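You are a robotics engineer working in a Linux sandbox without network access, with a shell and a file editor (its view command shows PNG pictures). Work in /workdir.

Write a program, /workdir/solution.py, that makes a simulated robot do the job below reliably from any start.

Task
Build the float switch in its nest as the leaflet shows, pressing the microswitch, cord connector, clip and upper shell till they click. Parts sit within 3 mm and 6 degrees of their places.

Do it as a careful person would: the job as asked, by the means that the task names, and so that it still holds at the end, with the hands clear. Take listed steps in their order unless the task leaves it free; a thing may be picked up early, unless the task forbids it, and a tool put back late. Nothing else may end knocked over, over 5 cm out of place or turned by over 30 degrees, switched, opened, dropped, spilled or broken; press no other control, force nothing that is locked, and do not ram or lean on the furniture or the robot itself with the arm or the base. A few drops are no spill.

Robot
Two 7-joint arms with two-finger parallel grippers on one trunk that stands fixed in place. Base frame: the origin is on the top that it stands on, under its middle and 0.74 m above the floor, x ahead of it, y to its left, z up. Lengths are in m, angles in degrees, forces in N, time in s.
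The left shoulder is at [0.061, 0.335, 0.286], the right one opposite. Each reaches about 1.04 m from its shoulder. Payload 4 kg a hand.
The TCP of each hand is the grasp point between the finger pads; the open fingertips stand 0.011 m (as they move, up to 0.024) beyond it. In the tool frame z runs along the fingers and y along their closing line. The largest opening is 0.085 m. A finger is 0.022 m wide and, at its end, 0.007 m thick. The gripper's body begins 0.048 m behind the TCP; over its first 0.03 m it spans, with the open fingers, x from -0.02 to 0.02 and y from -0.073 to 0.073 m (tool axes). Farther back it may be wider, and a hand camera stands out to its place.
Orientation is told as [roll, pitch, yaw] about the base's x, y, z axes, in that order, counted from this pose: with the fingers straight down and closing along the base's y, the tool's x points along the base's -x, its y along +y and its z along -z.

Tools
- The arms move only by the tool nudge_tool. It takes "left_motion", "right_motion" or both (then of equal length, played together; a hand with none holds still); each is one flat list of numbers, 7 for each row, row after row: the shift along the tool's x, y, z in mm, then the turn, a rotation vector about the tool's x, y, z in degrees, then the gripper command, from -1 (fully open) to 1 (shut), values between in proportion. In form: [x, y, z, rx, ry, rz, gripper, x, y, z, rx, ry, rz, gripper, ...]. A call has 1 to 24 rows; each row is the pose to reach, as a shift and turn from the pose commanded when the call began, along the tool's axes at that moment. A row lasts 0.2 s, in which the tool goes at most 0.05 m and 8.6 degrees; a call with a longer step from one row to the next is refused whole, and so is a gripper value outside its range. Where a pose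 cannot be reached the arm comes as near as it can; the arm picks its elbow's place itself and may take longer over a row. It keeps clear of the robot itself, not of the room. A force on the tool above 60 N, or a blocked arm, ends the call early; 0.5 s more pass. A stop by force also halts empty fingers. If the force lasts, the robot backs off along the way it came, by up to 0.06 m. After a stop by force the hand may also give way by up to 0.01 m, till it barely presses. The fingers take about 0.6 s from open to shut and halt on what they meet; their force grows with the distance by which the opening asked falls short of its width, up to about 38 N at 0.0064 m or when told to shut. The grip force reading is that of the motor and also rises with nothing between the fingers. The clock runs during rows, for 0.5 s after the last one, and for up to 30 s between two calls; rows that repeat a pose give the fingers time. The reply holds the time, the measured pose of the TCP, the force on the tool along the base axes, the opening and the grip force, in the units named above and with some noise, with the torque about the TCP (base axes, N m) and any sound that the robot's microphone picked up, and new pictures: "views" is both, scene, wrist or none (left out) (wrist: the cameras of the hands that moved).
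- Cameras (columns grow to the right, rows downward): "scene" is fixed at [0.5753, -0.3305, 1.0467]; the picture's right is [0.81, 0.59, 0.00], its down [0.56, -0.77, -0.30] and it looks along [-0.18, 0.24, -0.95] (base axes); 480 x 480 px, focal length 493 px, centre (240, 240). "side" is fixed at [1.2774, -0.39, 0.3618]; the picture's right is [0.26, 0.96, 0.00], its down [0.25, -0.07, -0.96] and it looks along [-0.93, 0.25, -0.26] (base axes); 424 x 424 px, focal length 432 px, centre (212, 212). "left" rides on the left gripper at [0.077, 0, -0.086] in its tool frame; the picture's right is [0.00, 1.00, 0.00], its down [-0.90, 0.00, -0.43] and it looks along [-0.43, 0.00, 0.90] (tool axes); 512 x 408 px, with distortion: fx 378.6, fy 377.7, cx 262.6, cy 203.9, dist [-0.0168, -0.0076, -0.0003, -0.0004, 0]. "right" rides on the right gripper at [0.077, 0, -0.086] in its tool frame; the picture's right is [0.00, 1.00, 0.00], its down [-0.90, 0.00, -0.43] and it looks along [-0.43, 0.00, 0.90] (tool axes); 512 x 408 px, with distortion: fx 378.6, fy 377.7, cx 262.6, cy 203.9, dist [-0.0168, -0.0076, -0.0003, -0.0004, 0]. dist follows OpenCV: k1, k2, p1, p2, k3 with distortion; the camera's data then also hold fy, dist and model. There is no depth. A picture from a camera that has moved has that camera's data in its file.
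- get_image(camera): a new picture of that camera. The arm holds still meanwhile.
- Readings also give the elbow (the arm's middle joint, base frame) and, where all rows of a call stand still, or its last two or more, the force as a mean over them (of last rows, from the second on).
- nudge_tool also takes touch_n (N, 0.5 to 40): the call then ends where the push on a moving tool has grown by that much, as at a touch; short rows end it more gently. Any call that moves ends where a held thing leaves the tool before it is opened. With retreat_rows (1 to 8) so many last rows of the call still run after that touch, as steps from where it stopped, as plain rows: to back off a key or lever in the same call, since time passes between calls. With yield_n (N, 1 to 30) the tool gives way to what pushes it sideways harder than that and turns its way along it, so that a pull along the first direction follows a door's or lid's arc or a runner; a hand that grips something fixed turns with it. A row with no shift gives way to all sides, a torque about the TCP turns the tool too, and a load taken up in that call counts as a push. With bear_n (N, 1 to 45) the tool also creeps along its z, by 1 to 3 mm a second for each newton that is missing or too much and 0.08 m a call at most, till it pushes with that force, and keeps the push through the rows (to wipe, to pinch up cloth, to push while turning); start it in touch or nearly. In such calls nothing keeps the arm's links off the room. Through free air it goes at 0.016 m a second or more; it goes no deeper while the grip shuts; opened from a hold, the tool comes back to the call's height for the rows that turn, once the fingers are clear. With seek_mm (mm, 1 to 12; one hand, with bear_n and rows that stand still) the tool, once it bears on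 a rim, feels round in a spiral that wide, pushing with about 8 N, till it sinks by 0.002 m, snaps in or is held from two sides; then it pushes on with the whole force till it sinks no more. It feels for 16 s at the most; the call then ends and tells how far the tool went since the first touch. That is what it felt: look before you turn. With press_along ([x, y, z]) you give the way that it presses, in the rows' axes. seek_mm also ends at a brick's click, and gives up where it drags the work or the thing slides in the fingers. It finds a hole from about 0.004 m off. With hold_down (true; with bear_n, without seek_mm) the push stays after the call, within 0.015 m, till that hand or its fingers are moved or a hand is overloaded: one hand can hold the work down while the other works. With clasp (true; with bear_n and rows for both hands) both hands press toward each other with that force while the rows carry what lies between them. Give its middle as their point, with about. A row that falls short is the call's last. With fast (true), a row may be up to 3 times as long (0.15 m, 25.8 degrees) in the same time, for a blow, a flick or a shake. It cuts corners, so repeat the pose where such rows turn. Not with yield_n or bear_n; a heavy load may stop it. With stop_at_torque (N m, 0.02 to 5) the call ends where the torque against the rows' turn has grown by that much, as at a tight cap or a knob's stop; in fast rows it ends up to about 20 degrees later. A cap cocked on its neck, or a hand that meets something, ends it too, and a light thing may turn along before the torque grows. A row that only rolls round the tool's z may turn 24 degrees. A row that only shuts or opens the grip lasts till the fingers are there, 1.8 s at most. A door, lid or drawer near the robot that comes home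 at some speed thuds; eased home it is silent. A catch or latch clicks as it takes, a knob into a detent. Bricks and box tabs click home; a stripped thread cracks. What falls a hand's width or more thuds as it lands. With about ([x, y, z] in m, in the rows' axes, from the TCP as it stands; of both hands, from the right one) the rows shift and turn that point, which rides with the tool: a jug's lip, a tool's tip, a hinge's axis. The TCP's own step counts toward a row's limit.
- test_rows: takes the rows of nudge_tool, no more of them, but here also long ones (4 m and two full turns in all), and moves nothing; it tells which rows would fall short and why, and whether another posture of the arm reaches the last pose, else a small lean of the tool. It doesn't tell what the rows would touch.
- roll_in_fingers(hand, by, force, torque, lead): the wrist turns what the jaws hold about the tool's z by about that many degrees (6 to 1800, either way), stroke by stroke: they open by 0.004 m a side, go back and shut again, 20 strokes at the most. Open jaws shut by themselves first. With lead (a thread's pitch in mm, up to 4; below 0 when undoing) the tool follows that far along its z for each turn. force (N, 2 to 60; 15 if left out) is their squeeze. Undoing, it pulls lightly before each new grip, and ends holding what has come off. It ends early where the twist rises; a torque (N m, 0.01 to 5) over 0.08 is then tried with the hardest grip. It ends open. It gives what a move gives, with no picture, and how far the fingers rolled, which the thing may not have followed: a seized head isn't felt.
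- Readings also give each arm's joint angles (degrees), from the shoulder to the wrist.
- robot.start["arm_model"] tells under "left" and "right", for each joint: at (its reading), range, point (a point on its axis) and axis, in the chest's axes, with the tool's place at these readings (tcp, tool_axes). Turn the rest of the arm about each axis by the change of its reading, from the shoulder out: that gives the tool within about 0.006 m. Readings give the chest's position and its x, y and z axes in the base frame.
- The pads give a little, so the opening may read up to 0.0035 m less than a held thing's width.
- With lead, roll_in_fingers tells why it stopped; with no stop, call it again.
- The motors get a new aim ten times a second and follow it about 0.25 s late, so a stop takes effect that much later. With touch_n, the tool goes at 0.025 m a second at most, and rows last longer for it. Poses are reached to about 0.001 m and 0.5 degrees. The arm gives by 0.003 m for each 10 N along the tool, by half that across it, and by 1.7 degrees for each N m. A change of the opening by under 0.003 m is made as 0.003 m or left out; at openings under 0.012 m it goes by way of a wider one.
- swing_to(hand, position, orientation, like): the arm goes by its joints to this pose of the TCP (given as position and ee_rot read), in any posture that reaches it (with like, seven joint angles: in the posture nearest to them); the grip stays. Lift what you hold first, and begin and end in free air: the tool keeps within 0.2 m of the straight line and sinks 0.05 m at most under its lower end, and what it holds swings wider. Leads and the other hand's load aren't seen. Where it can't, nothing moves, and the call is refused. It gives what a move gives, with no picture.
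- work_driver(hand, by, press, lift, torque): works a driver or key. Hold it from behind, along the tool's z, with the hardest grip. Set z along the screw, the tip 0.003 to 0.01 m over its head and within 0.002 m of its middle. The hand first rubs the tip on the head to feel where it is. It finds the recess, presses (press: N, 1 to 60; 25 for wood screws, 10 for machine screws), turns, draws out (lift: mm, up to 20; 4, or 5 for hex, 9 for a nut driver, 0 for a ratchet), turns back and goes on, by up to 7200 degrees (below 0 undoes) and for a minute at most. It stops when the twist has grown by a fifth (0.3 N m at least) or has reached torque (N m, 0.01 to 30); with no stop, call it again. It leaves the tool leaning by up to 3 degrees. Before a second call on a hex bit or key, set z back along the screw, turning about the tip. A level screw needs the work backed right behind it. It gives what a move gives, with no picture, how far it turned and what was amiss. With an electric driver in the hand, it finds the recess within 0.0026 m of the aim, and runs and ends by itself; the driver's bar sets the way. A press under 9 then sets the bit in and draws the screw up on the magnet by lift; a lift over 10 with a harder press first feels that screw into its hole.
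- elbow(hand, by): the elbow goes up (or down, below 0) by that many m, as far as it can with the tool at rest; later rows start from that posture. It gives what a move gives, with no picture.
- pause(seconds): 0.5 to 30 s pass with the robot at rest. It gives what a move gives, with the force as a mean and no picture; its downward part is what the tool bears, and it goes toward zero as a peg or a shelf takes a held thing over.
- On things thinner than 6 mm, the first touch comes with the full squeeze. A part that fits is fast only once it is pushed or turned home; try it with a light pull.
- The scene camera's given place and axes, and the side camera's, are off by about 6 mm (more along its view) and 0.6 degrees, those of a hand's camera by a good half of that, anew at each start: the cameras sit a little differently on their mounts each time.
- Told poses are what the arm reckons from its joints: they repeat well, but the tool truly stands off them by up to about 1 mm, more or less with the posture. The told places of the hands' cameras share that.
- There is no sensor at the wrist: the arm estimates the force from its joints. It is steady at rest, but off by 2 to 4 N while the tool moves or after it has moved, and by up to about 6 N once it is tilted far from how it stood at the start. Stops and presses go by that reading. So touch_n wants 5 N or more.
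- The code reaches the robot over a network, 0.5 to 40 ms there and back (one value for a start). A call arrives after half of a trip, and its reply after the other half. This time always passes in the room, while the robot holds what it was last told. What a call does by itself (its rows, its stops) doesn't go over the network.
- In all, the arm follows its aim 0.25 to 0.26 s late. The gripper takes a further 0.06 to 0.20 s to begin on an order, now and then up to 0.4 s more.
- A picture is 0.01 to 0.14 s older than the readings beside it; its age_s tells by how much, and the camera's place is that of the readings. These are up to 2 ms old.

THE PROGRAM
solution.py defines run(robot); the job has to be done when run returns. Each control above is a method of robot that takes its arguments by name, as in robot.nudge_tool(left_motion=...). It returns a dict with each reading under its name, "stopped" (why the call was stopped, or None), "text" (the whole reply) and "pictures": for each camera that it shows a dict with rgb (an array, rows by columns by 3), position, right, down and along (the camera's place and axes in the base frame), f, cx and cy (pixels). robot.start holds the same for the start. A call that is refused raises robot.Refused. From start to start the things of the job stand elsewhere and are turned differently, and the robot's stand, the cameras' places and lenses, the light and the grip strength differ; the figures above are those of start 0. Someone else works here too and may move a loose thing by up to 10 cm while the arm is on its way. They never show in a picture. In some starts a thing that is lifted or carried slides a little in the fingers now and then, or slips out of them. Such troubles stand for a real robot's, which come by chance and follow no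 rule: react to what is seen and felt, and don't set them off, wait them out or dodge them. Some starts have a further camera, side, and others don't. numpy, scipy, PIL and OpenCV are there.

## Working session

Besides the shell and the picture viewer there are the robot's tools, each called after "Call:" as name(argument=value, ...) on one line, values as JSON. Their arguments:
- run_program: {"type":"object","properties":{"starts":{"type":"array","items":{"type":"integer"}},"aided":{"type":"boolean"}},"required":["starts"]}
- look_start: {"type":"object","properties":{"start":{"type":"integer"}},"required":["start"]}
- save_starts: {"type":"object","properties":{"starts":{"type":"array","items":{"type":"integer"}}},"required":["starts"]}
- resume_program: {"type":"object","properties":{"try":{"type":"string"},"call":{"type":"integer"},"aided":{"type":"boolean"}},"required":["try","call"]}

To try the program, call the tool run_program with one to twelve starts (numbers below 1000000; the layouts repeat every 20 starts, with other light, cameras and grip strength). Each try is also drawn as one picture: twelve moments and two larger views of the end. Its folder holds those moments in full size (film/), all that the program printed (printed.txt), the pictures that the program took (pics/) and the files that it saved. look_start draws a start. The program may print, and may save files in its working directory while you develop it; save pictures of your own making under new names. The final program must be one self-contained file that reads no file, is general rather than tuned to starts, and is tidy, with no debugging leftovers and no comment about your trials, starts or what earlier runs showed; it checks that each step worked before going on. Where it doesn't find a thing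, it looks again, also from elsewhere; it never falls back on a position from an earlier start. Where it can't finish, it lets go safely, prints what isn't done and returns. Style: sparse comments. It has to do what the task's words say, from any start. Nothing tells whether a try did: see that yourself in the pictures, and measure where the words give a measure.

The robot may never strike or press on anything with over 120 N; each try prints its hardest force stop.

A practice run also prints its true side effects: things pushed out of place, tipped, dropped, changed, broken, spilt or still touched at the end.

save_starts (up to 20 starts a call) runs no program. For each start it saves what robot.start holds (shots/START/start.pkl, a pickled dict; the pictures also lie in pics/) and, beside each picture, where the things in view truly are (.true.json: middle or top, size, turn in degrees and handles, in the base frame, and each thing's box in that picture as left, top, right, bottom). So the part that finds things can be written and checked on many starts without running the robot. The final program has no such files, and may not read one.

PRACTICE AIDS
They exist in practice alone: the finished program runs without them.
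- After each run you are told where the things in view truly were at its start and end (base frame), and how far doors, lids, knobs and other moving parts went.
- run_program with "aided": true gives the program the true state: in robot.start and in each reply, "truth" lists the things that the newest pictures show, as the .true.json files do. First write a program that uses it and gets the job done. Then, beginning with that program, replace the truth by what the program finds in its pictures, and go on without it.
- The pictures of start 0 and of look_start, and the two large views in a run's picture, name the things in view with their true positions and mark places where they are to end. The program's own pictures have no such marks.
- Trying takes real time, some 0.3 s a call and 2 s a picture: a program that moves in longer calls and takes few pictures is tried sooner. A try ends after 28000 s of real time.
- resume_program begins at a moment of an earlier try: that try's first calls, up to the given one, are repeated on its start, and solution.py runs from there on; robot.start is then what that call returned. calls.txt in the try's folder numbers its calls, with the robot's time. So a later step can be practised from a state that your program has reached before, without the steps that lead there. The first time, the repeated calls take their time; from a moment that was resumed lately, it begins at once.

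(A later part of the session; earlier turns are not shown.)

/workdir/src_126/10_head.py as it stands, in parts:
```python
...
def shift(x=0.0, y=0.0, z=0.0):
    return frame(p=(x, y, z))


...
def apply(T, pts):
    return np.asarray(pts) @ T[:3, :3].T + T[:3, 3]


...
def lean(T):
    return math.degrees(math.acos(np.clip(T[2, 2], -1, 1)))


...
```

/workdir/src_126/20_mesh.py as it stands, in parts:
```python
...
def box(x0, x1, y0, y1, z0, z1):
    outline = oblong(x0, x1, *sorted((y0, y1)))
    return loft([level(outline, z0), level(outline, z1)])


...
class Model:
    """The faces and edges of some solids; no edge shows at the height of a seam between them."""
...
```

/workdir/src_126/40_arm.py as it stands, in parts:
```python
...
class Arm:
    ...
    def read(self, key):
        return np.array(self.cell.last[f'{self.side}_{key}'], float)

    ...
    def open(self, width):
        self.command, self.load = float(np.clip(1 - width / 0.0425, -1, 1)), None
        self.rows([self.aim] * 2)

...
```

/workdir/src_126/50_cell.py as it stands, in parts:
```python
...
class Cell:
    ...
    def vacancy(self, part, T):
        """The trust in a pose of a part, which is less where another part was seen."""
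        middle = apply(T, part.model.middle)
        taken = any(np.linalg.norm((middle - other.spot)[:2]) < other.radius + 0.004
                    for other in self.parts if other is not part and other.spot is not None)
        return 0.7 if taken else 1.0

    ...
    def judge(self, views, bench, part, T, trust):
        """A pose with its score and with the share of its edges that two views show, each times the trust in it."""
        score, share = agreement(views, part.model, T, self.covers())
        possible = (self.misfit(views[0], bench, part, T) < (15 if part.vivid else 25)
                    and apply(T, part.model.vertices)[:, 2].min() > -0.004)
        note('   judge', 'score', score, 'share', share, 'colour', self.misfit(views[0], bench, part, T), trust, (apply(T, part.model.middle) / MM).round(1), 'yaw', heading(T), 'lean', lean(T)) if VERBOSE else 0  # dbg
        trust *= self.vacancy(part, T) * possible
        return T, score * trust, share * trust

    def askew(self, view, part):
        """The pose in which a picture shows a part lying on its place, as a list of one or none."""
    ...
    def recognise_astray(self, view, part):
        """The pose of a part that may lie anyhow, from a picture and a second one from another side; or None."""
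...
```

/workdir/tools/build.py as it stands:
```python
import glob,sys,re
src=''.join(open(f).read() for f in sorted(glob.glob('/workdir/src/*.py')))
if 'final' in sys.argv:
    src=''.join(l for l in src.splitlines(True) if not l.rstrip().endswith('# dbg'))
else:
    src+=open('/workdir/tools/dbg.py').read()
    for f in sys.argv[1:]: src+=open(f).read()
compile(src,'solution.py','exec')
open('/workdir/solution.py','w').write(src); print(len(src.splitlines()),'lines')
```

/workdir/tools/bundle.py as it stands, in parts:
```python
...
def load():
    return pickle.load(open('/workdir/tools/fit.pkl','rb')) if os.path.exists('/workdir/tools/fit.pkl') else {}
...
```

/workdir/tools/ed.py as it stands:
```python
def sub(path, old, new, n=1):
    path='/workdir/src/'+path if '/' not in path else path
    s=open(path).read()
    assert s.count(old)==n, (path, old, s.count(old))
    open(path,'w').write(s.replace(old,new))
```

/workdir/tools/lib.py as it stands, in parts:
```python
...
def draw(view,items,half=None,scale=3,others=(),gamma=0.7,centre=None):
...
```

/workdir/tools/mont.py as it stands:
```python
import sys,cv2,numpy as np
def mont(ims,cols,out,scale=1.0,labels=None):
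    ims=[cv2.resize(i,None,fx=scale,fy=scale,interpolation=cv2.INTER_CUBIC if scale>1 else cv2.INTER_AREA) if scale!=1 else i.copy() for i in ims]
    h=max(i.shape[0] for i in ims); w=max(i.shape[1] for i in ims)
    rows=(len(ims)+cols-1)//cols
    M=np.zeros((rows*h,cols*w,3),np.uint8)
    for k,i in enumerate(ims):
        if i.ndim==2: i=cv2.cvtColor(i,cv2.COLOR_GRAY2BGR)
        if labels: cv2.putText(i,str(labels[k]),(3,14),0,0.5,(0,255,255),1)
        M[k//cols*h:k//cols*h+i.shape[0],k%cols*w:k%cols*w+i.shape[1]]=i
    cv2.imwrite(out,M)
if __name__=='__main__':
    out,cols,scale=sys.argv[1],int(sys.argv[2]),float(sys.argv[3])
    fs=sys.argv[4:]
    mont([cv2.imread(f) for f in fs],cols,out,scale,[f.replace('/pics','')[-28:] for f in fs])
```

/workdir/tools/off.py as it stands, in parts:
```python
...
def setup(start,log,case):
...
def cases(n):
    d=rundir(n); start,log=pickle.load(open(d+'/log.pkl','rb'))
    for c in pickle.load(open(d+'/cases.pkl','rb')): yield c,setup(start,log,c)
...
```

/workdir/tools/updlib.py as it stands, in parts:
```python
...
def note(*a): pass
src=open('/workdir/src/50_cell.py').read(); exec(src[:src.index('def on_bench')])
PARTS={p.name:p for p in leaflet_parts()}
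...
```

```bash
cd /workdir; cat tools/off.py | head -60; python3 - <<'E'
import glob,pickle,collections
c=collections.Counter()
for f in sorted(glob.glob('/workdir/runs/*/cases.pkl')):
    try:
        for k in pickle.load(open(f,'rb')):
            if k['found'] is not None: c[k['part'],'up' if k['found'][2,2]>0.7 else 'down' if k['found'][2,2]<-0.7 else 'side',k['truth'] is not None]+=1
    except Exception as e: pass
for k in sorted(c): print(k,c[k])
E
```

```text
# offline harness for the astray cases of a run
import sys,pickle,glob,time,os
sys.path.insert(0,'/workdir/tools')
from mont import mont
src=''.join(open(f).read() for f in sorted(glob.glob('/workdir/'+os.environ.get('SRC','src')+'/*.py')))
exec(compile(src,'src','exec'))
exec('def draw'+open('/workdir/tools/lib.py').read().split('def draw')[1])
np.set_printoptions(precision=3,suppress=True,linewidth=170)
def note(*a): print('     ',*[round(float(x),3) if isinstance(x,(float,np.floating)) else x for x in a]) if VERBOSE else None
VERBOSE=True
def pose_text(T): return '(%.1f %.1f %.1f | %.1f %.1f %.1f)' % (*T[:3, 3] * 1000, *Rotation.from_matrix(T[:3, :3]).as_euler('xyz', degrees=True))
def truth_world(p): return ''
def truth_text(c,p): return ''
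def trace(*a): pass
class Rob:
    class Refused(Exception): pass
def rundir(n): return glob.glob('/workdir/runs/%s*'%n)[0]
def setup(start,log,case):
    r=Rob(); r.start=start; r.log=[]; b=Builder(r); cell=b.cell
    cell.nest,cell.leaflet=case['nest'],case['leaflet']; cell.surveyed=cell.nest
    for p in cell.parts: p.pose,p.spot=case['parts'][p.name]
    cell.built=[p for n in case['built'] for p in cell.parts if p.name==n]
    arm=next(a for a in cell.arms if a.side==case['side']); arm.mount=case['mount']
    def view(i):
        cell.last=next(o for _,_,o in log[i::-1] if 'left_width' in o)
        return View(log[i][2]['pictures'][arm.side],arm)
    second=view(case['second']); first=view(case['first'])
    cell.look_at=lambda *a,**k: second
    return b,cell,next(p for p in cell.parts if p.name==case['part']),first,second
def cases(n):
    d=rundir(n); start,log=pickle.load(open(d+'/log.pkl','rb'))
    for c in pickle.load(open(d+'/cases.pkl','rb')): yield c,setup(start,log,c)
def sheet(ims,path='/workdir/view/a.png',n=4,size=300):
    ims=[cv2.resize(i,(size,size),interpolation=cv2.INTER_AREA) for i in ims]
    while len(ims)%n: ims.append(np.zeros((size,size,3),np.uint8))
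    cv2.imwrite(path,np.vstack([np.hstack(ims[i:i+n]) for i in range(0,len(ims),n)]))
class FakeArm:
    def __init__(s,p): s.width,s.mount,s.side,s.stray,s.cell,s.lift=p['width'],p['mount'],p['side'],np.eye(4),None,0.0
def mkview(p): return View(p['pic'],FakeArm(p))
def dataset(name): return pickle.load(open('/workdir/view/set_%s.pkl'%name.replace(' ','_'),'rb'))
PARTS={p.name:p for p in leaflet_parts()}
('ball cage', 'down', False) 19
('ball cage', 'down', True) 6
('ball cage', 'side', False) 13
('ball cage', 'side', True) 4
('ball cage', 'up', False) 66
('ball cage', 'up', True) 31
('clip', 'down', True) 2
('clip', 'side', True) 3
('clip', 'up', False) 19
('clip', 'up', True) 18
('cord connector', 'down', False) 1
('cord connector', 'down', True) 8
('cord connector', 'side', False) 3
('cord connector', 'side', True) 27
('cord connector', 'up', False) 23
('cord connector', 'up', True) 48
('lower shell', 'up', False) 71
('lower shell', 'up', True) 40
('microswitch', 'down', False) 3
('microswitch', 'down', True) 25
('microswitch', 'side', False) 11
('microswitch', 'side', True) 15
('microswitch', 'up', False) 28
('microswitch', 'up', True) 39
('steel ball', 'up', False) 49
('steel ball', 'up', True) 50
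('striker', 'side', True) 17
('striker', 'up', False) 15
('striker', 'up', True) 23
('upper shell', 'up', False) 61
('upper shell', 'up', True) 44
```

```bash
cd /workdir; cat > tools/t_lie.py <<'E'
exec(open('/workdir/tools/off.py').read())
import multiprocessing as mp
VERBOSE=False
def one(job):
    d,ks=job; start,log=pickle.load(open(d+'/log.pkl','rb')); cs=pickle.load(open(d+'/cases.pkl','rb')); out=[]
    for k in ks:
        c=cs[k]
        try:
            b,cell,part,v1,v2=setup(start,log,c); best={'up':0,'down':0,'side':0}; j=cell.judge
            def judge(*a):
                r=j(*a); z=r[0][2,2]; key='up' if z>0.7 else 'down' if z<-0.7 else 'side'; best[key]=max(best[key],r[1]); return r
            cell.judge=judge; T=cell.recognise_astray(v1,part)
        except Exception as e: continue
        if T is None or not max(best.values()): continue
        ims=[draw(v,[(Model([box(0,0.1,0,0.1,0,0.1)]),shift(*apply(T,part.model.middle)))],half=55,scale=2) for v in (v1,)]
        out.append((d.split('/')[-1],k,best,c['truth'] and c['truth']['tilt'],ims[0]))
    return out
jobs=[]
for f in sorted(glob.glob('/workdir/runs/*/cases.pkl')):
    try: cs=pickle.load(open(f,'rb'))
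    except Exception: continue
    ks=[k for k,c in enumerate(cs) if c['part']=='ball cage' and c['found'] is not None and c['second']>c['first']]
    if ks: jobs.append((os.path.dirname(f),ks))
cv2.setNumThreads(1)
with mp.Pool(2) as p: R=sum(p.map(one,jobs,1),[])
pickle.dump(R,open('/workdir/view/lie.pkl','wb'))
E
OMP_NUM_THREADS=1 timeout 570 python3 tools/t_lie.py; python3 - <<'E'
import pickle,cv2,numpy as np
R=pickle.load(open('/workdir/view/lie.pkl','rb'))
R.sort(key=lambda r:r[2]['up']/max(r[2]['down'],r[2]['side'],1e-3))
ims=[]
for n,k,b,t,im in R:
    q=b['up']/max(b['down'],b['side'],1e-3)
    if q<1.3:
        im=cv2.resize(im,(150,150)); cv2.putText(im,'%.2f u%.0f d%.0f s%.0f'%(q,b['up'],b['down'],b['side']),(2,13),0,0.42,(0,255,255),1); cv2.putText(im,'%s:%d'%(n.replace('start',''),k),(2,146),0,0.42,(0,255,255),1); ims.append(im)
print(len(R),len(ims))
while len(ims)%12: ims.append(np.zeros((150,150,3),np.uint8))
cv2.imwrite('/workdir/view/lie.png',np.vstack([np.hstack(ims[i:i+12]) for i in range(0,len(ims),12)]))
E
```

```text
128 65
```

View /workdir/view/lie.png

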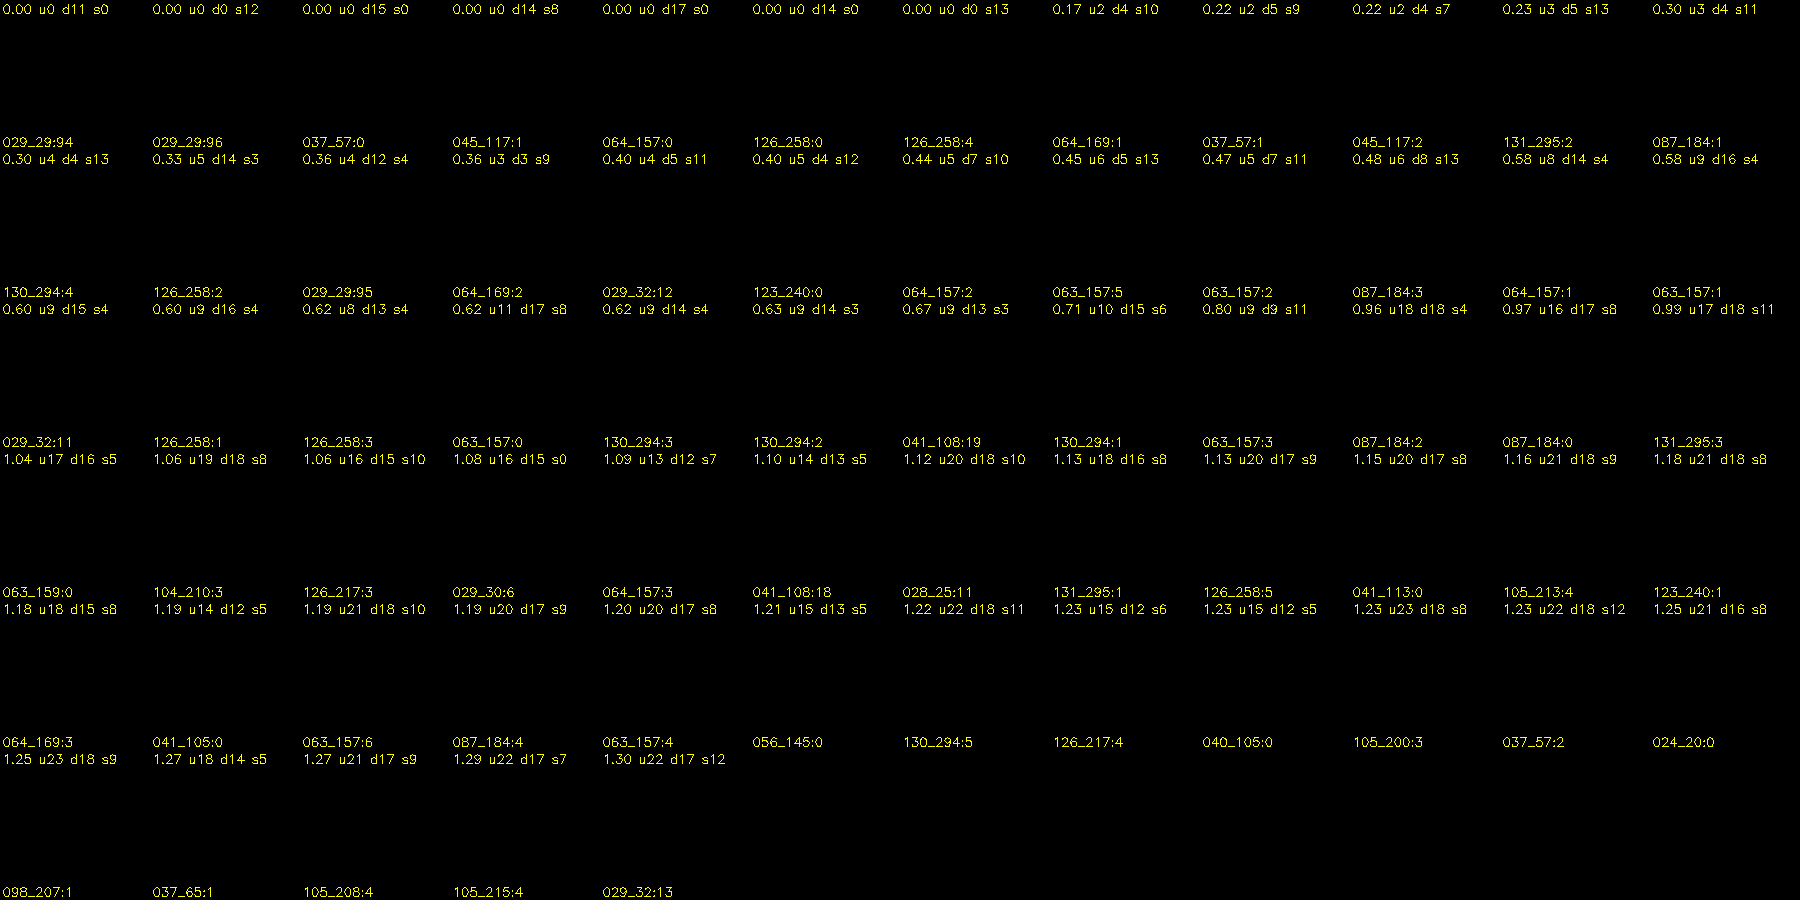

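```bash
cd /workdir; diff -r src src_126 | head -50
```

```text
diff -r src/60_build.py src_126/60_build.py
226,227c226,227
<         """Spots of clear bench round the nest, about 24 mm apart."""
<         cell, spots = self.cell, {}
---
>         """Spots of clear bench round the nest."""
>         cell = self.cell
234,243c234
<                     spots[tuple(spot // (12 * chart.CELL))] = spot
<         return list(spots.values())
< 
<     def seek_room(self, part):
<         """Charts the bench afresh till enough free places are known for a part; more are wanted after a setback."""
<         cell = self.cell
<         relief, views = cell.relief(part), cell.overviews()
<         while len(self.free_places(part, relief)) < min(20 * part.steps, 50) and (view := next(views, None)):
<             cell.charts.append(cell.chart(view))
<             note('NOTE room', len(self.free_places(part, relief)))  # dbg
---
>                     yield spot
403d393
<             self.seek_room(part)
```

```bash
cd /workdir; python3 - <<'E'
import pickle,cv2,numpy as np
R=pickle.load(open('/workdir/view/lie.pkl','rb'))
ims=[]
for q,n,k,b in sorted(((b['up']/max(b['down'],b['side'],1e-3),n,k,b) for n,k,b,t,im in R),key=lambda r:r[0]):
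    if 0.55<q<1.1:
        _,log=pickle.load(open('/workdir/runs/%s/log.pkl'%n,'rb')); c=pickle.load(open('/workdir/runs/%s/cases.pkl'%n,'rb'))[k]
        im=np.ascontiguousarray(list(log[c['second']][2]['pictures'].values())[0]['rgb'][90:290,160:360,::-1])
        im=cv2.resize(im,(260,260)); cv2.putText(im,'%.2f u%.0f d%.0f s%.0f'%(q,b['up'],b['down'],b['side']),(2,16),0,0.55,(0,255,255),1); cv2.putText(im,'%s:%d'%(n.replace('start',''),k),(2,254),0,0.55,(0,255,255),1); ims.append(im)
while len(ims)%7: ims.append(np.zeros((260,260,3),np.uint8))
cv2.imwrite('/workdir/view/lie2.png',np.vstack([np.hstack(ims[i:i+7]) for i in range(0,len(ims),7)]))
E
```

```text
(no output)
```

View /workdir/view/lie2.png

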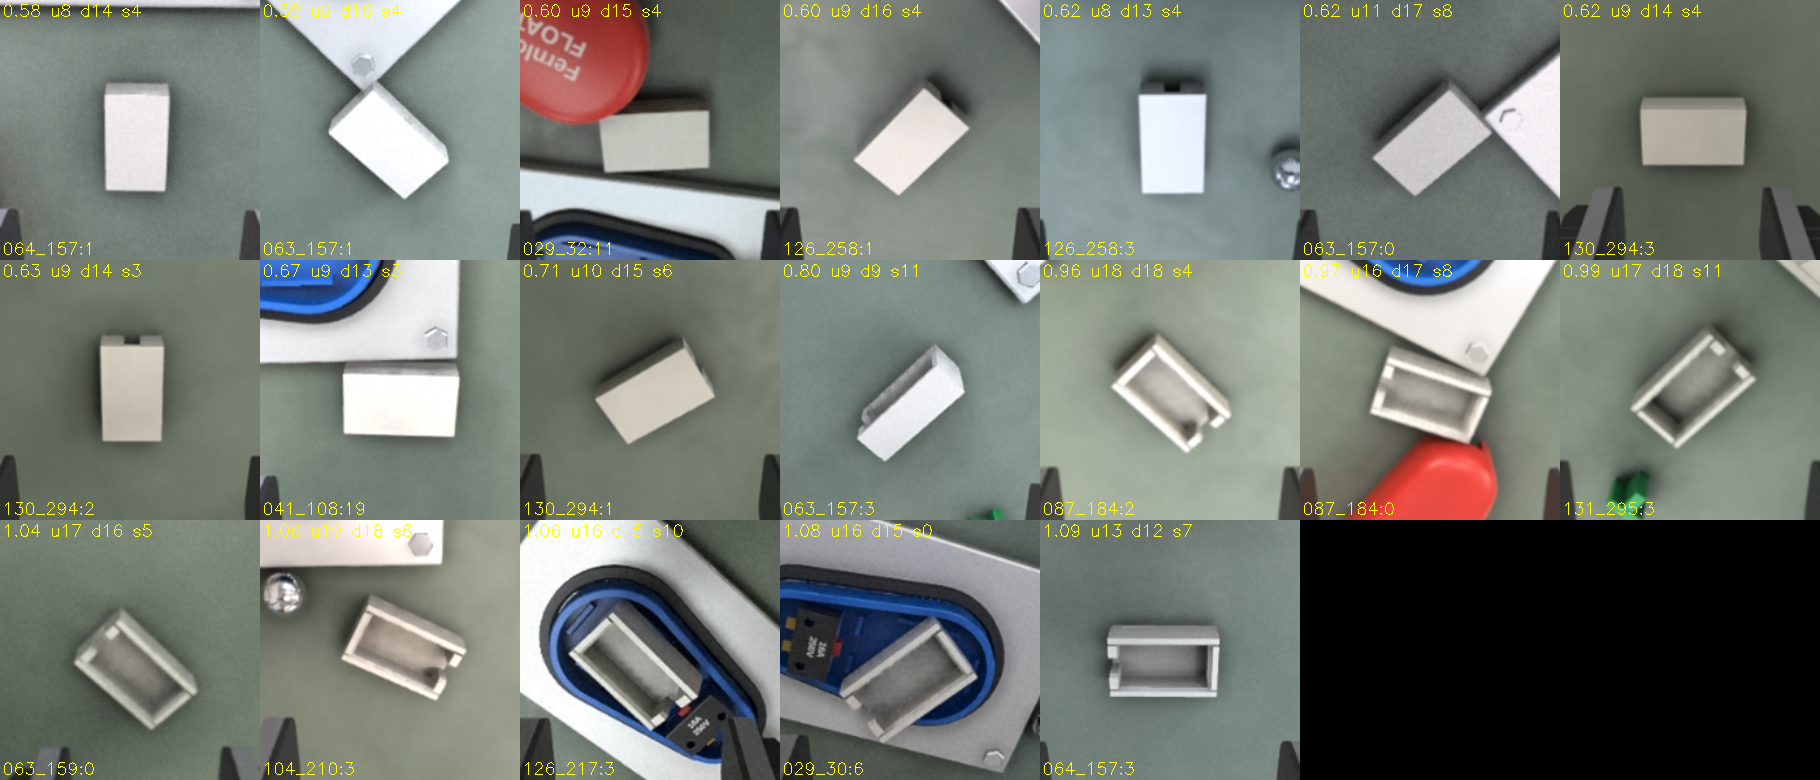

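```bash
cd /workdir; cat > /tmp/e.py <<'E'
exec(open('tools/ed.py').read())
sub('50_cell.py','''        trust *= self.vacancy(part, T) * possible
''','''        trust *= self.vacancy(part, T) * possible
        if part.name == 'ball cage' and lean(T) > 135:
            score *= 0.83  # the few edges of its plain underside fit an upright cage, too
''')
E
python3 /tmp/e.py; cp view/lie.pkl view/lie_old.pkl; OMP_NUM_THREADS=1 timeout 570 python3 tools/t_lie.py; python3 - <<'E'
import pickle
a={(n,k):b for n,k,b,_,_ in pickle.load(open('/workdir/view/lie_old.pkl','rb'))}
c={(n,k):b for n,k,b,_,_ in pickle.load(open('/workdir/view/lie.pkl','rb'))}
print(len(a),len(c))
for key in a:
    x,y=a[key],c.get(key)
    if y is None or max(x,key=x.get)!=max(y,key=y.get): print(key,max(x,key=x.get),'->',y and max(y,key=y.get))
E
```

```text
128 128
('087_start184', 0) down -> up
('087_start184', 2) down -> up
('131_start295', 3) down -> up
```

```bash
cd /workdir; cp -r src src_132; python3 tools/build.py final; rm -rf __pycache__; grep -nE "dbg|note\(|truth|trace\(|VERBOSE|open\(['\"]|pickle|pose_text" solution.py; awk 'length>120' solution.py | wc -l; cp solution.py view/final_132.py
```

```text
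2002 lines
0
```

Call:
run_program(starts=[380,381,382,383,384,385,386,387,388,389,390,391])

```text
start 380: the program ran to its end; ended at 651 s after 399 calls; force stops 0; side effects: none; picture: runs/132_start380/film.png
truly, at the start (base frame, m): lower shell middle [0.15, 0.067, 0.009], turned -81.0 degrees; ball cage middle [0.26, -0.038, 0.008], turned 13.0 degrees; striker middle [0.405, -0.215, 0.01], turned -114.0 degrees; steel ball middle [0.501, -0.2, 0.01], turned -26.0 degrees; microswitch middle [0.28, -0.171, 0.005], turned 154.0 degrees; cord connector middle [0.424, 0.046, 0.008], turned -91.0 degrees; cage clip middle [0.721, -0.03, 0.008], turned 28.0 degrees; upper shell middle [0.514, -0.35, 0.014], turned -64.0 degrees; leaflet middle [0.433, 0.254, 0.133], turned -5.0 degrees
truly, at the end (base frame, m): lower shell middle [0.452, -0.1, 0.017], turned 0.0 degrees; ball cage middle [0.435, -0.1, 0.02], turned 0.0 degrees; striker middle [0.455, -0.101, 0.025], turned 0.0 degrees; steel ball middle [0.433, -0.1, 0.024], turned -25.0 degrees; microswitch middle [0.474, -0.1, 0.023], turned 1.0 degrees; cord connector middle [0.51, -0.1, 0.022], turned -1.0 degrees; cage clip middle [0.435, -0.1, 0.032], turned 180.0 degrees; upper shell middle [0.452, -0.1, 0.032], turned 0.0 degrees
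Trouble: the upper shell slipped out of the fingers
Trouble: the upper shell is not as it was seen
The float switch is built.

start 381: the program ran to its end; ended at 481 s after 291 calls; force stops 0; side effects: none; picture: runs/132_start381/film.png
truly, at the start (base frame, m): lower shell middle [0.41, 0.081, 0.009], turned 147.0 degrees; ball cage middle [0.294, -0.182, 0.008], turned 87.0 degrees; striker middle [0.281, -0.077, 0.01], turned 38.0 degrees; steel ball middle [0.616, -0.081, 0.01], turned -126.0 degrees; microswitch middle [0.184, -0.176, 0.005], turned 151.0 degrees; cord connector middle [0.528, 0.001, 0.008], turned -111.0 degrees; cage clip middle [0.734, -0.087, 0.008], turned 59.0 degrees; upper shell middle [0.399, -0.247, 0.014], turned 166.0 degrees; leaflet middle [0.417, 0.258, 0.133], turned 3.0 degrees
truly, at the end (base frame, m): lower shell middle [0.452, -0.1, 0.017], turned 0.0 degrees; ball cage middle [0.435, -0.099, 0.02], turned 0.0 degrees; striker middle [0.456, -0.099, 0.025], turned 0.0 degrees; steel ball middle [0.432, -0.099, 0.024], turned -126.0 degrees; microswitch middle [0.475, -0.1, 0.023], turned 0.0 degrees; cord connector middle [0.51, -0.1, 0.022], turned -1.0 degrees; cage clip middle [0.435, -0.099, 0.032], turned 0.0 degrees; upper shell middle [0.452, -0.1, 0.032], turned -1.0 degrees
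The float switch is built.

start 382: the program ran to its end; ended at 396 s after 258 calls; force stops 0; side effects: none; picture: runs/132_start382/film.png
truly, at the start (base frame, m): lower shell middle [0.35, -0.112, 0.009], turned -92.0 degrees; ball cage middle [0.387, 0.141, 0.008], turned -87.0 degrees; striker middle [0.209, 0.006, 0.01], turned -44.0 degrees; steel ball middle [0.564, 0.045, 0.01], turned -83.0 degrees; microswitch middle [0.273, -0.054, 0.005], turned 0.0 degrees; cord connector middle [0.524, 0.041, 0.008], turned -58.0 degrees; cage clip middle [0.723, 0.064, 0.008], turned -30.0 degrees; upper shell middle [0.7, -0.053, 0.014], turned 21.0 degrees; leaflet middle [0.498, 0.31, 0.133], turned -5.0 degrees
truly, at the end (base frame, m): lower shell middle [0.502, -0.05, 0.017], turned 0.0 degrees; ball cage middle [0.484, -0.05, 0.02], turned 0.0 degrees; striker middle [0.505, -0.05, 0.025], turned 0.0 degrees; steel ball middle [0.482, -0.05, 0.024], turned -82.0 degrees; microswitch middle [0.524, -0.05, 0.023], turned 1.0 degrees; cord connector middle [0.56, -0.05, 0.022], turned 0.0 degrees; cage clip middle [0.484, -0.05, 0.032], turned 0.0 degrees; upper shell middle [0.502, -0.05, 0.032], turned 0.0 degrees
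Trouble: the lower shell is not as it was seen
The float switch is built.

start 383: the program ran to its end; ended at 365 s after 250 calls; force stops 0; side effects: none; picture: runs/132_start383/film.png
truly, at the start (base frame, m): lower shell middle [0.366, -0.175, 0.009], turned -130.0 degrees; ball cage middle [0.321, -0.013, 0.008], turned -74.0 degrees; striker middle [0.319, 0.103, 0.01], turned -34.0 degrees; steel ball middle [0.739, 0.13, 0.01], turned -36.0 degrees; microswitch middle [0.38, -0.06, 0.005], turned 35.0 degrees; cord connector middle [0.524, -0.183, 0.008], turned 55.0 degrees; cage clip middle [0.537, 0.112, 0.008], turned 80.0 degrees; upper shell middle [0.639, 0.064, 0.014], turned 91.0 degrees; leaflet middle [0.592, 0.299, 0.133], turned -4.0 degrees
truly, at the end (base frame, m): lower shell middle [0.502, -0.05, 0.017], turned 0.0 degrees; ball cage middle [0.485, -0.05, 0.02], turned 0.0 degrees; striker middle [0.506, -0.051, 0.025], turned -1.0 degrees; steel ball middle [0.481, -0.05, 0.024], turned -76.0 degrees; microswitch middle [0.525, -0.05, 0.023], turned 0.0 degrees; cord connector middle [0.56, -0.05, 0.022], turned 0.0 degrees; cage clip middle [0.485, -0.05, 0.032], turned 0.0 degrees; upper shell middle [0.502, -0.05, 0.032], turned 0.0 degrees
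The float switch is built.

start 384: the program ran to its end; ended at 377 s after 252 calls; force stops 0; side effects: none; picture: runs/132_start384/film.png
truly, at the start (base frame, m): lower shell middle [0.324, -0.122, 0.009], turned -131.0 degrees; ball cage middle [0.33, 0.086, 0.008], turned 59.0 degrees; striker middle [0.371, -0.033, 0.01], turned -122.0 degrees; steel ball middle [0.641, -0.205, 0.01], turned -66.0 degrees; microswitch middle [0.496, -0.166, 0.005], turned 162.0 degrees; cord connector middle [0.553, -0.14, 0.008], turned 41.0 degrees; cage clip middle [0.668, 0.073, 0.008], turned 80.0 degrees; upper shell middle [0.414, 0.084, 0.014], turned -93.0 degrees; leaflet middle [0.404, 0.276, 0.133], turned -6.0 degrees
truly, at the end (base frame, m): lower shell middle [0.502, -0.05, 0.017], turned 0.0 degrees; ball cage middle [0.485, -0.05, 0.02], turned 0.0 degrees; striker middle [0.506, -0.05, 0.025], turned -5.0 degrees; steel ball middle [0.481, -0.05, 0.024], turned -26.0 degrees; microswitch middle [0.524, -0.05, 0.023], turned 0.0 degrees; cord connector middle [0.56, -0.05, 0.022], turned 0.0 degrees; cage clip middle [0.485, -0.05, 0.032], turned 0.0 degrees; upper shell middle [0.502, -0.05, 0.032], turned 0.0 degrees
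The float switch is built.

start 385: the program ran to its end; ended at 491 s after 306 calls; force stops 0; side effects: none; picture: runs/132_start385/film.png
truly, at the start (base frame, m): lower shell middle [0.007, -0.187, 0.009], turned 12.0 degrees; ball cage middle [0.406, -0.355, 0.008], turned 54.0 degrees; striker middle [0.128, -0.214, 0.01], turned 89.0 degrees; steel ball middle [0.228, -0.368, 0.01], turned -153.0 degrees; microswitch middle [0.268, -0.091, 0.005], turned -126.0 degrees; cord connector middle [0.501, -0.311, 0.008], turned 19.0 degrees; cage clip middle [0.365, -0.154, 0.008], turned 108.0 degrees; upper shell middle [0.296, -0.534, 0.014], turned 110.0 degrees; leaflet middle [0.544, -0.04, 0.133], turned -53.0 degrees
truly, at the end (base frame, m): lower shell middle [0.284, -0.284, 0.017], turned -45.0 degrees; ball cage middle [0.272, -0.271, 0.02], turned -45.0 degrees; striker middle [0.287, -0.287, 0.025], turned -45.0 degrees; steel ball middle [0.27, -0.269, 0.024], turned -178.0 degrees; microswitch middle [0.3, -0.3, 0.023], turned -45.0 degrees; cord connector middle [0.325, -0.325, 0.022], turned -45.0 degrees; cage clip middle [0.272, -0.271, 0.032], turned 135.0 degrees; upper shell middle [0.284, -0.284, 0.032], turned -45.0 degrees
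The float switch is built.

start 386: the program ran to its end; ended at 568 s after 344 calls; force stops 0; side effects: none; picture: runs/132_start386/film.png
truly, at the start (base frame, m): lower shell middle [0.236, 0.009, 0.009], turned -178.0 degrees; ball cage middle [0.338, -0.026, 0.008], turned -172.0 degrees; striker middle [0.258, -0.158, 0.01], turned -166.0 degrees; steel ball middle [0.606, 0.062, 0.01], turned -115.0 degrees; microswitch middle [0.328, 0.138, 0.005], turned 106.0 degrees; cord connector middle [0.605, -0.143, 0.008], turned -152.0 degrees; cage clip middle [0.399, -0.219, 0.008], turned 163.0 degrees; upper shell middle [0.809, -0.122, 0.014], turned -49.0 degrees; leaflet middle [0.594, 0.275, 0.133], turned 19.0 degrees
truly, at the end (base frame, m): lower shell middle [0.502, -0.05, 0.017], turned 0.0 degrees; ball cage middle [0.484, -0.05, 0.02], turned 0.0 degrees; striker middle [0.506, -0.05, 0.025], turned 0.0 degrees; steel ball middle [0.481, -0.051, 0.024], turned -114.0 degrees; microswitch middle [0.524, -0.05, 0.023], turned 0.0 degrees; cord connector middle [0.56, -0.05, 0.022], turned 0.0 degrees; cage clip middle [0.484, -0.05, 0.032], turned -180.0 degrees; upper shell middle [0.502, -0.05, 0.032], turned 1.0 degrees
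Trouble: the lower shell is not as it was seen
Trouble: the lower shell slipped out of the fingers
The float switch is built.

start 387: the program ran to its end; ended at 398 s after 259 calls; force stops 0; side effects: none; picture: runs/132_start387/film.png
truly, at the start (base frame, m): lower shell middle [0.163, 0.049, 0.009], turned 22.0 degrees; ball cage middle [0.17, -0.044, 0.008], turned 35.0 degrees; striker middle [0.189, -0.11, 0.01], turned 60.0 degrees; steel ball middle [0.422, 0.036, 0.01], turned 55.0 degrees; microswitch middle [0.099, 0.134, 0.005], turned -166.0 degrees; cord connector middle [0.385, -0.237, 0.008], turned -70.0 degrees; cage clip middle [0.121, -0.172, 0.008], turned 24.0 degrees; upper shell middle [0.435, -0.084, 0.014], turned -114.0 degrees; leaflet middle [0.639, -0.073, 0.133], turned -87.0 degrees
truly, at the end (base frame, m): lower shell middle [0.3, -0.052, 0.017], turned -90.0 degrees; ball cage middle [0.3, -0.034, 0.02], turned -89.0 degrees; striker middle [0.3, -0.055, 0.025], turned -90.0 degrees; steel ball middle [0.3, -0.031, 0.024], turned 25.0 degrees; microswitch middle [0.3, -0.075, 0.023], turned -90.0 degrees; cord connector middle [0.3, -0.11, 0.022], turned -89.0 degrees; cage clip middle [0.3, -0.034, 0.032], turned 91.0 degrees; upper shell middle [0.3, -0.052, 0.032], turned -90.0 degrees
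The float switch is built.

start 388: the program ran to its end; ended at 394 s after 247 calls; force stops 0; side effects: none; picture: runs/132_start388/film.png
truly, at the start (base frame, m): lower shell middle [0.147, -0.121, 0.009], turned -99.0 degrees; ball cage middle [0.419, 0.028, 0.008], turned 77.0 degrees; striker middle [0.272, -0.134, 0.01], turned 108.0 degrees; steel ball middle [0.472, -0.055, 0.01], turned -112.0 degrees; microswitch middle [0.081, -0.164, 0.005], turned -112.0 degrees; cord connector middle [0.31, 0.033, 0.008], turned 69.0 degrees; cage clip middle [0.508, 0.067, 0.008], turned 62.0 degrees; upper shell middle [0.406, -0.206, 0.014], turned -16.0 degrees; leaflet middle [0.42, 0.278, 0.133], turned 11.0 degrees
truly, at the end (base frame, m): lower shell middle [0.302, -0.05, 0.017], turned 0.0 degrees; ball cage middle [0.284, -0.05, 0.02], turned 0.0 degrees; striker middle [0.305, -0.05, 0.025], turned -1.0 degrees; steel ball middle [0.281, -0.05, 0.024], turned -72.0 degrees; microswitch middle [0.325, -0.05, 0.023], turned 0.0 degrees; cord connector middle [0.36, -0.05, 0.022], turned 0.0 degrees; cage clip middle [0.284, -0.05, 0.032], turned 0.0 degrees; upper shell middle [0.302, -0.05, 0.032], turned 0.0 degrees
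The float switch is built.

start 389: the program ran to its end; ended at 467 s after 285 calls; force stops 0; side effects: none; picture: runs/132_start389/film.png
truly, at the start (base frame, m): lower shell middle [0.504, -0.241, 0.009], turned 126.0 degrees; ball cage middle [0.555, 0.078, 0.008], turned -6.0 degrees; striker middle [0.375, -0.085, 0.01], turned -69.0 degrees; steel ball middle [0.677, 0.06, 0.01], turned 129.0 degrees; microswitch middle [0.31, -0.132, 0.005], turned 109.0 degrees; cord connector middle [0.44, 0.091, 0.008], turned -137.0 degrees; cage clip middle [0.348, 0.07, 0.008], turned -179.0 degrees; upper shell middle [0.745, -0.131, 0.014], turned -144.0 degrees; leaflet middle [0.419, 0.281, 0.133], turned -3.0 degrees
truly, at the end (base frame, m): lower shell middle [0.502, -0.05, 0.017], turned 0.0 degrees; ball cage middle [0.485, -0.049, 0.02], turned 0.0 degrees; striker middle [0.505, -0.049, 0.025], turned 0.0 degrees; steel ball middle [0.483, -0.05, 0.024], turned 108.0 degrees; microswitch middle [0.524, -0.05, 0.023], turned -1.0 degrees; cord connector middle [0.56, -0.05, 0.022], turned -1.0 degrees; cage clip middle [0.485, -0.049, 0.032], turned 180.0 degrees; upper shell middle [0.502, -0.05, 0.032], turned 0.0 degrees
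The float switch is built.

start 390: the program ran to its end; ended at 389 s after 249 calls; force stops 0; side effects: none; picture: runs/132_start390/film.png
truly, at the start (base frame, m): lower shell middle [0.419, -0.272, 0.009], turned 52.0 degrees; ball cage middle [0.341, -0.119, 0.008], turned -131.0 degrees; striker middle [0.573, -0.243, 0.01], turned -49.0 degrees; steel ball middle [0.362, -0.034, 0.01], turned 143.0 degrees; microswitch middle [0.347, 0.017, 0.005], turned -108.0 degrees; cord connector middle [0.508, 0.103, 0.008], turned -127.0 degrees; cage clip middle [0.571, 0.132, 0.008], turned -149.0 degrees; upper shell middle [0.646, 0.026, 0.014], turned -164.0 degrees; leaflet middle [0.495, 0.282, 0.133], turned 2.0 degrees
truly, at the end (base frame, m): lower shell middle [0.452, -0.05, 0.017], turned 0.0 degrees; ball cage middle [0.435, -0.05, 0.02], turned 0.0 degrees; striker middle [0.456, -0.05, 0.025], turned -1.0 degrees; steel ball middle [0.431, -0.05, 0.024], turned 143.0 degrees; microswitch middle [0.475, -0.05, 0.023], turned 0.0 degrees; cord connector middle [0.51, -0.05, 0.022], turned -1.0 degrees; cage clip middle [0.435, -0.05, 0.032], turned 180.0 degrees; upper shell middle [0.452, -0.05, 0.032], turned 0.0 degrees
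The float switch is built.

start 391: the program ran to its end; ended at 507 s after 307 calls; force stops 0; side effects: none; picture: runs/132_start391/film.png
truly, at the start (base frame, m): lower shell middle [0.148, -0.037, 0.009], turned 17.0 degrees; ball cage middle [0.41, -0.188, 0.008], turned -98.0 degrees; striker middle [0.365, 0.165, 0.01], turned -84.0 degrees; steel ball middle [0.426, 0.037, 0.01], turned -87.0 degrees; microswitch middle [0.488, 0.064, 0.005], turned -58.0 degrees; cord connector middle [0.64, -0.213, 0.008], turned 23.0 degrees; cage clip middle [0.298, -0.176, 0.008], turned 52.0 degrees; upper shell middle [0.638, -0.002, 0.014], turned 47.0 degrees; leaflet middle [0.393, 0.312, 0.133], turned -6.0 degrees
truly, at the end (base frame, m): lower shell middle [0.402, -0.05, 0.017], turned 0.0 degrees; ball cage middle [0.385, -0.05, 0.02], turned 1.0 degrees; striker middle [0.405, -0.049, 0.025], turned 1.0 degrees; steel ball middle [0.383, -0.05, 0.024], turned -87.0 degrees; microswitch middle [0.425, -0.05, 0.023], turned 1.0 degrees; cord connector middle [0.46, -0.049, 0.022], turned 1.0 degrees; cage clip middle [0.385, -0.05, 0.032], turned 0.0 degrees; upper shell middle [0.402, -0.05, 0.032], turned 1.0 degrees
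Trouble: the cord connector is not as it was seen
Trouble: the ball cage slipped out of the fingers
The float switch is built.
```

```bash
cd /workdir; cmp solution.py view/final_132.py && echo unchanged; ls runs | tail -3
```

```text
unchanged
132_start389
132_start390
132_start391
```

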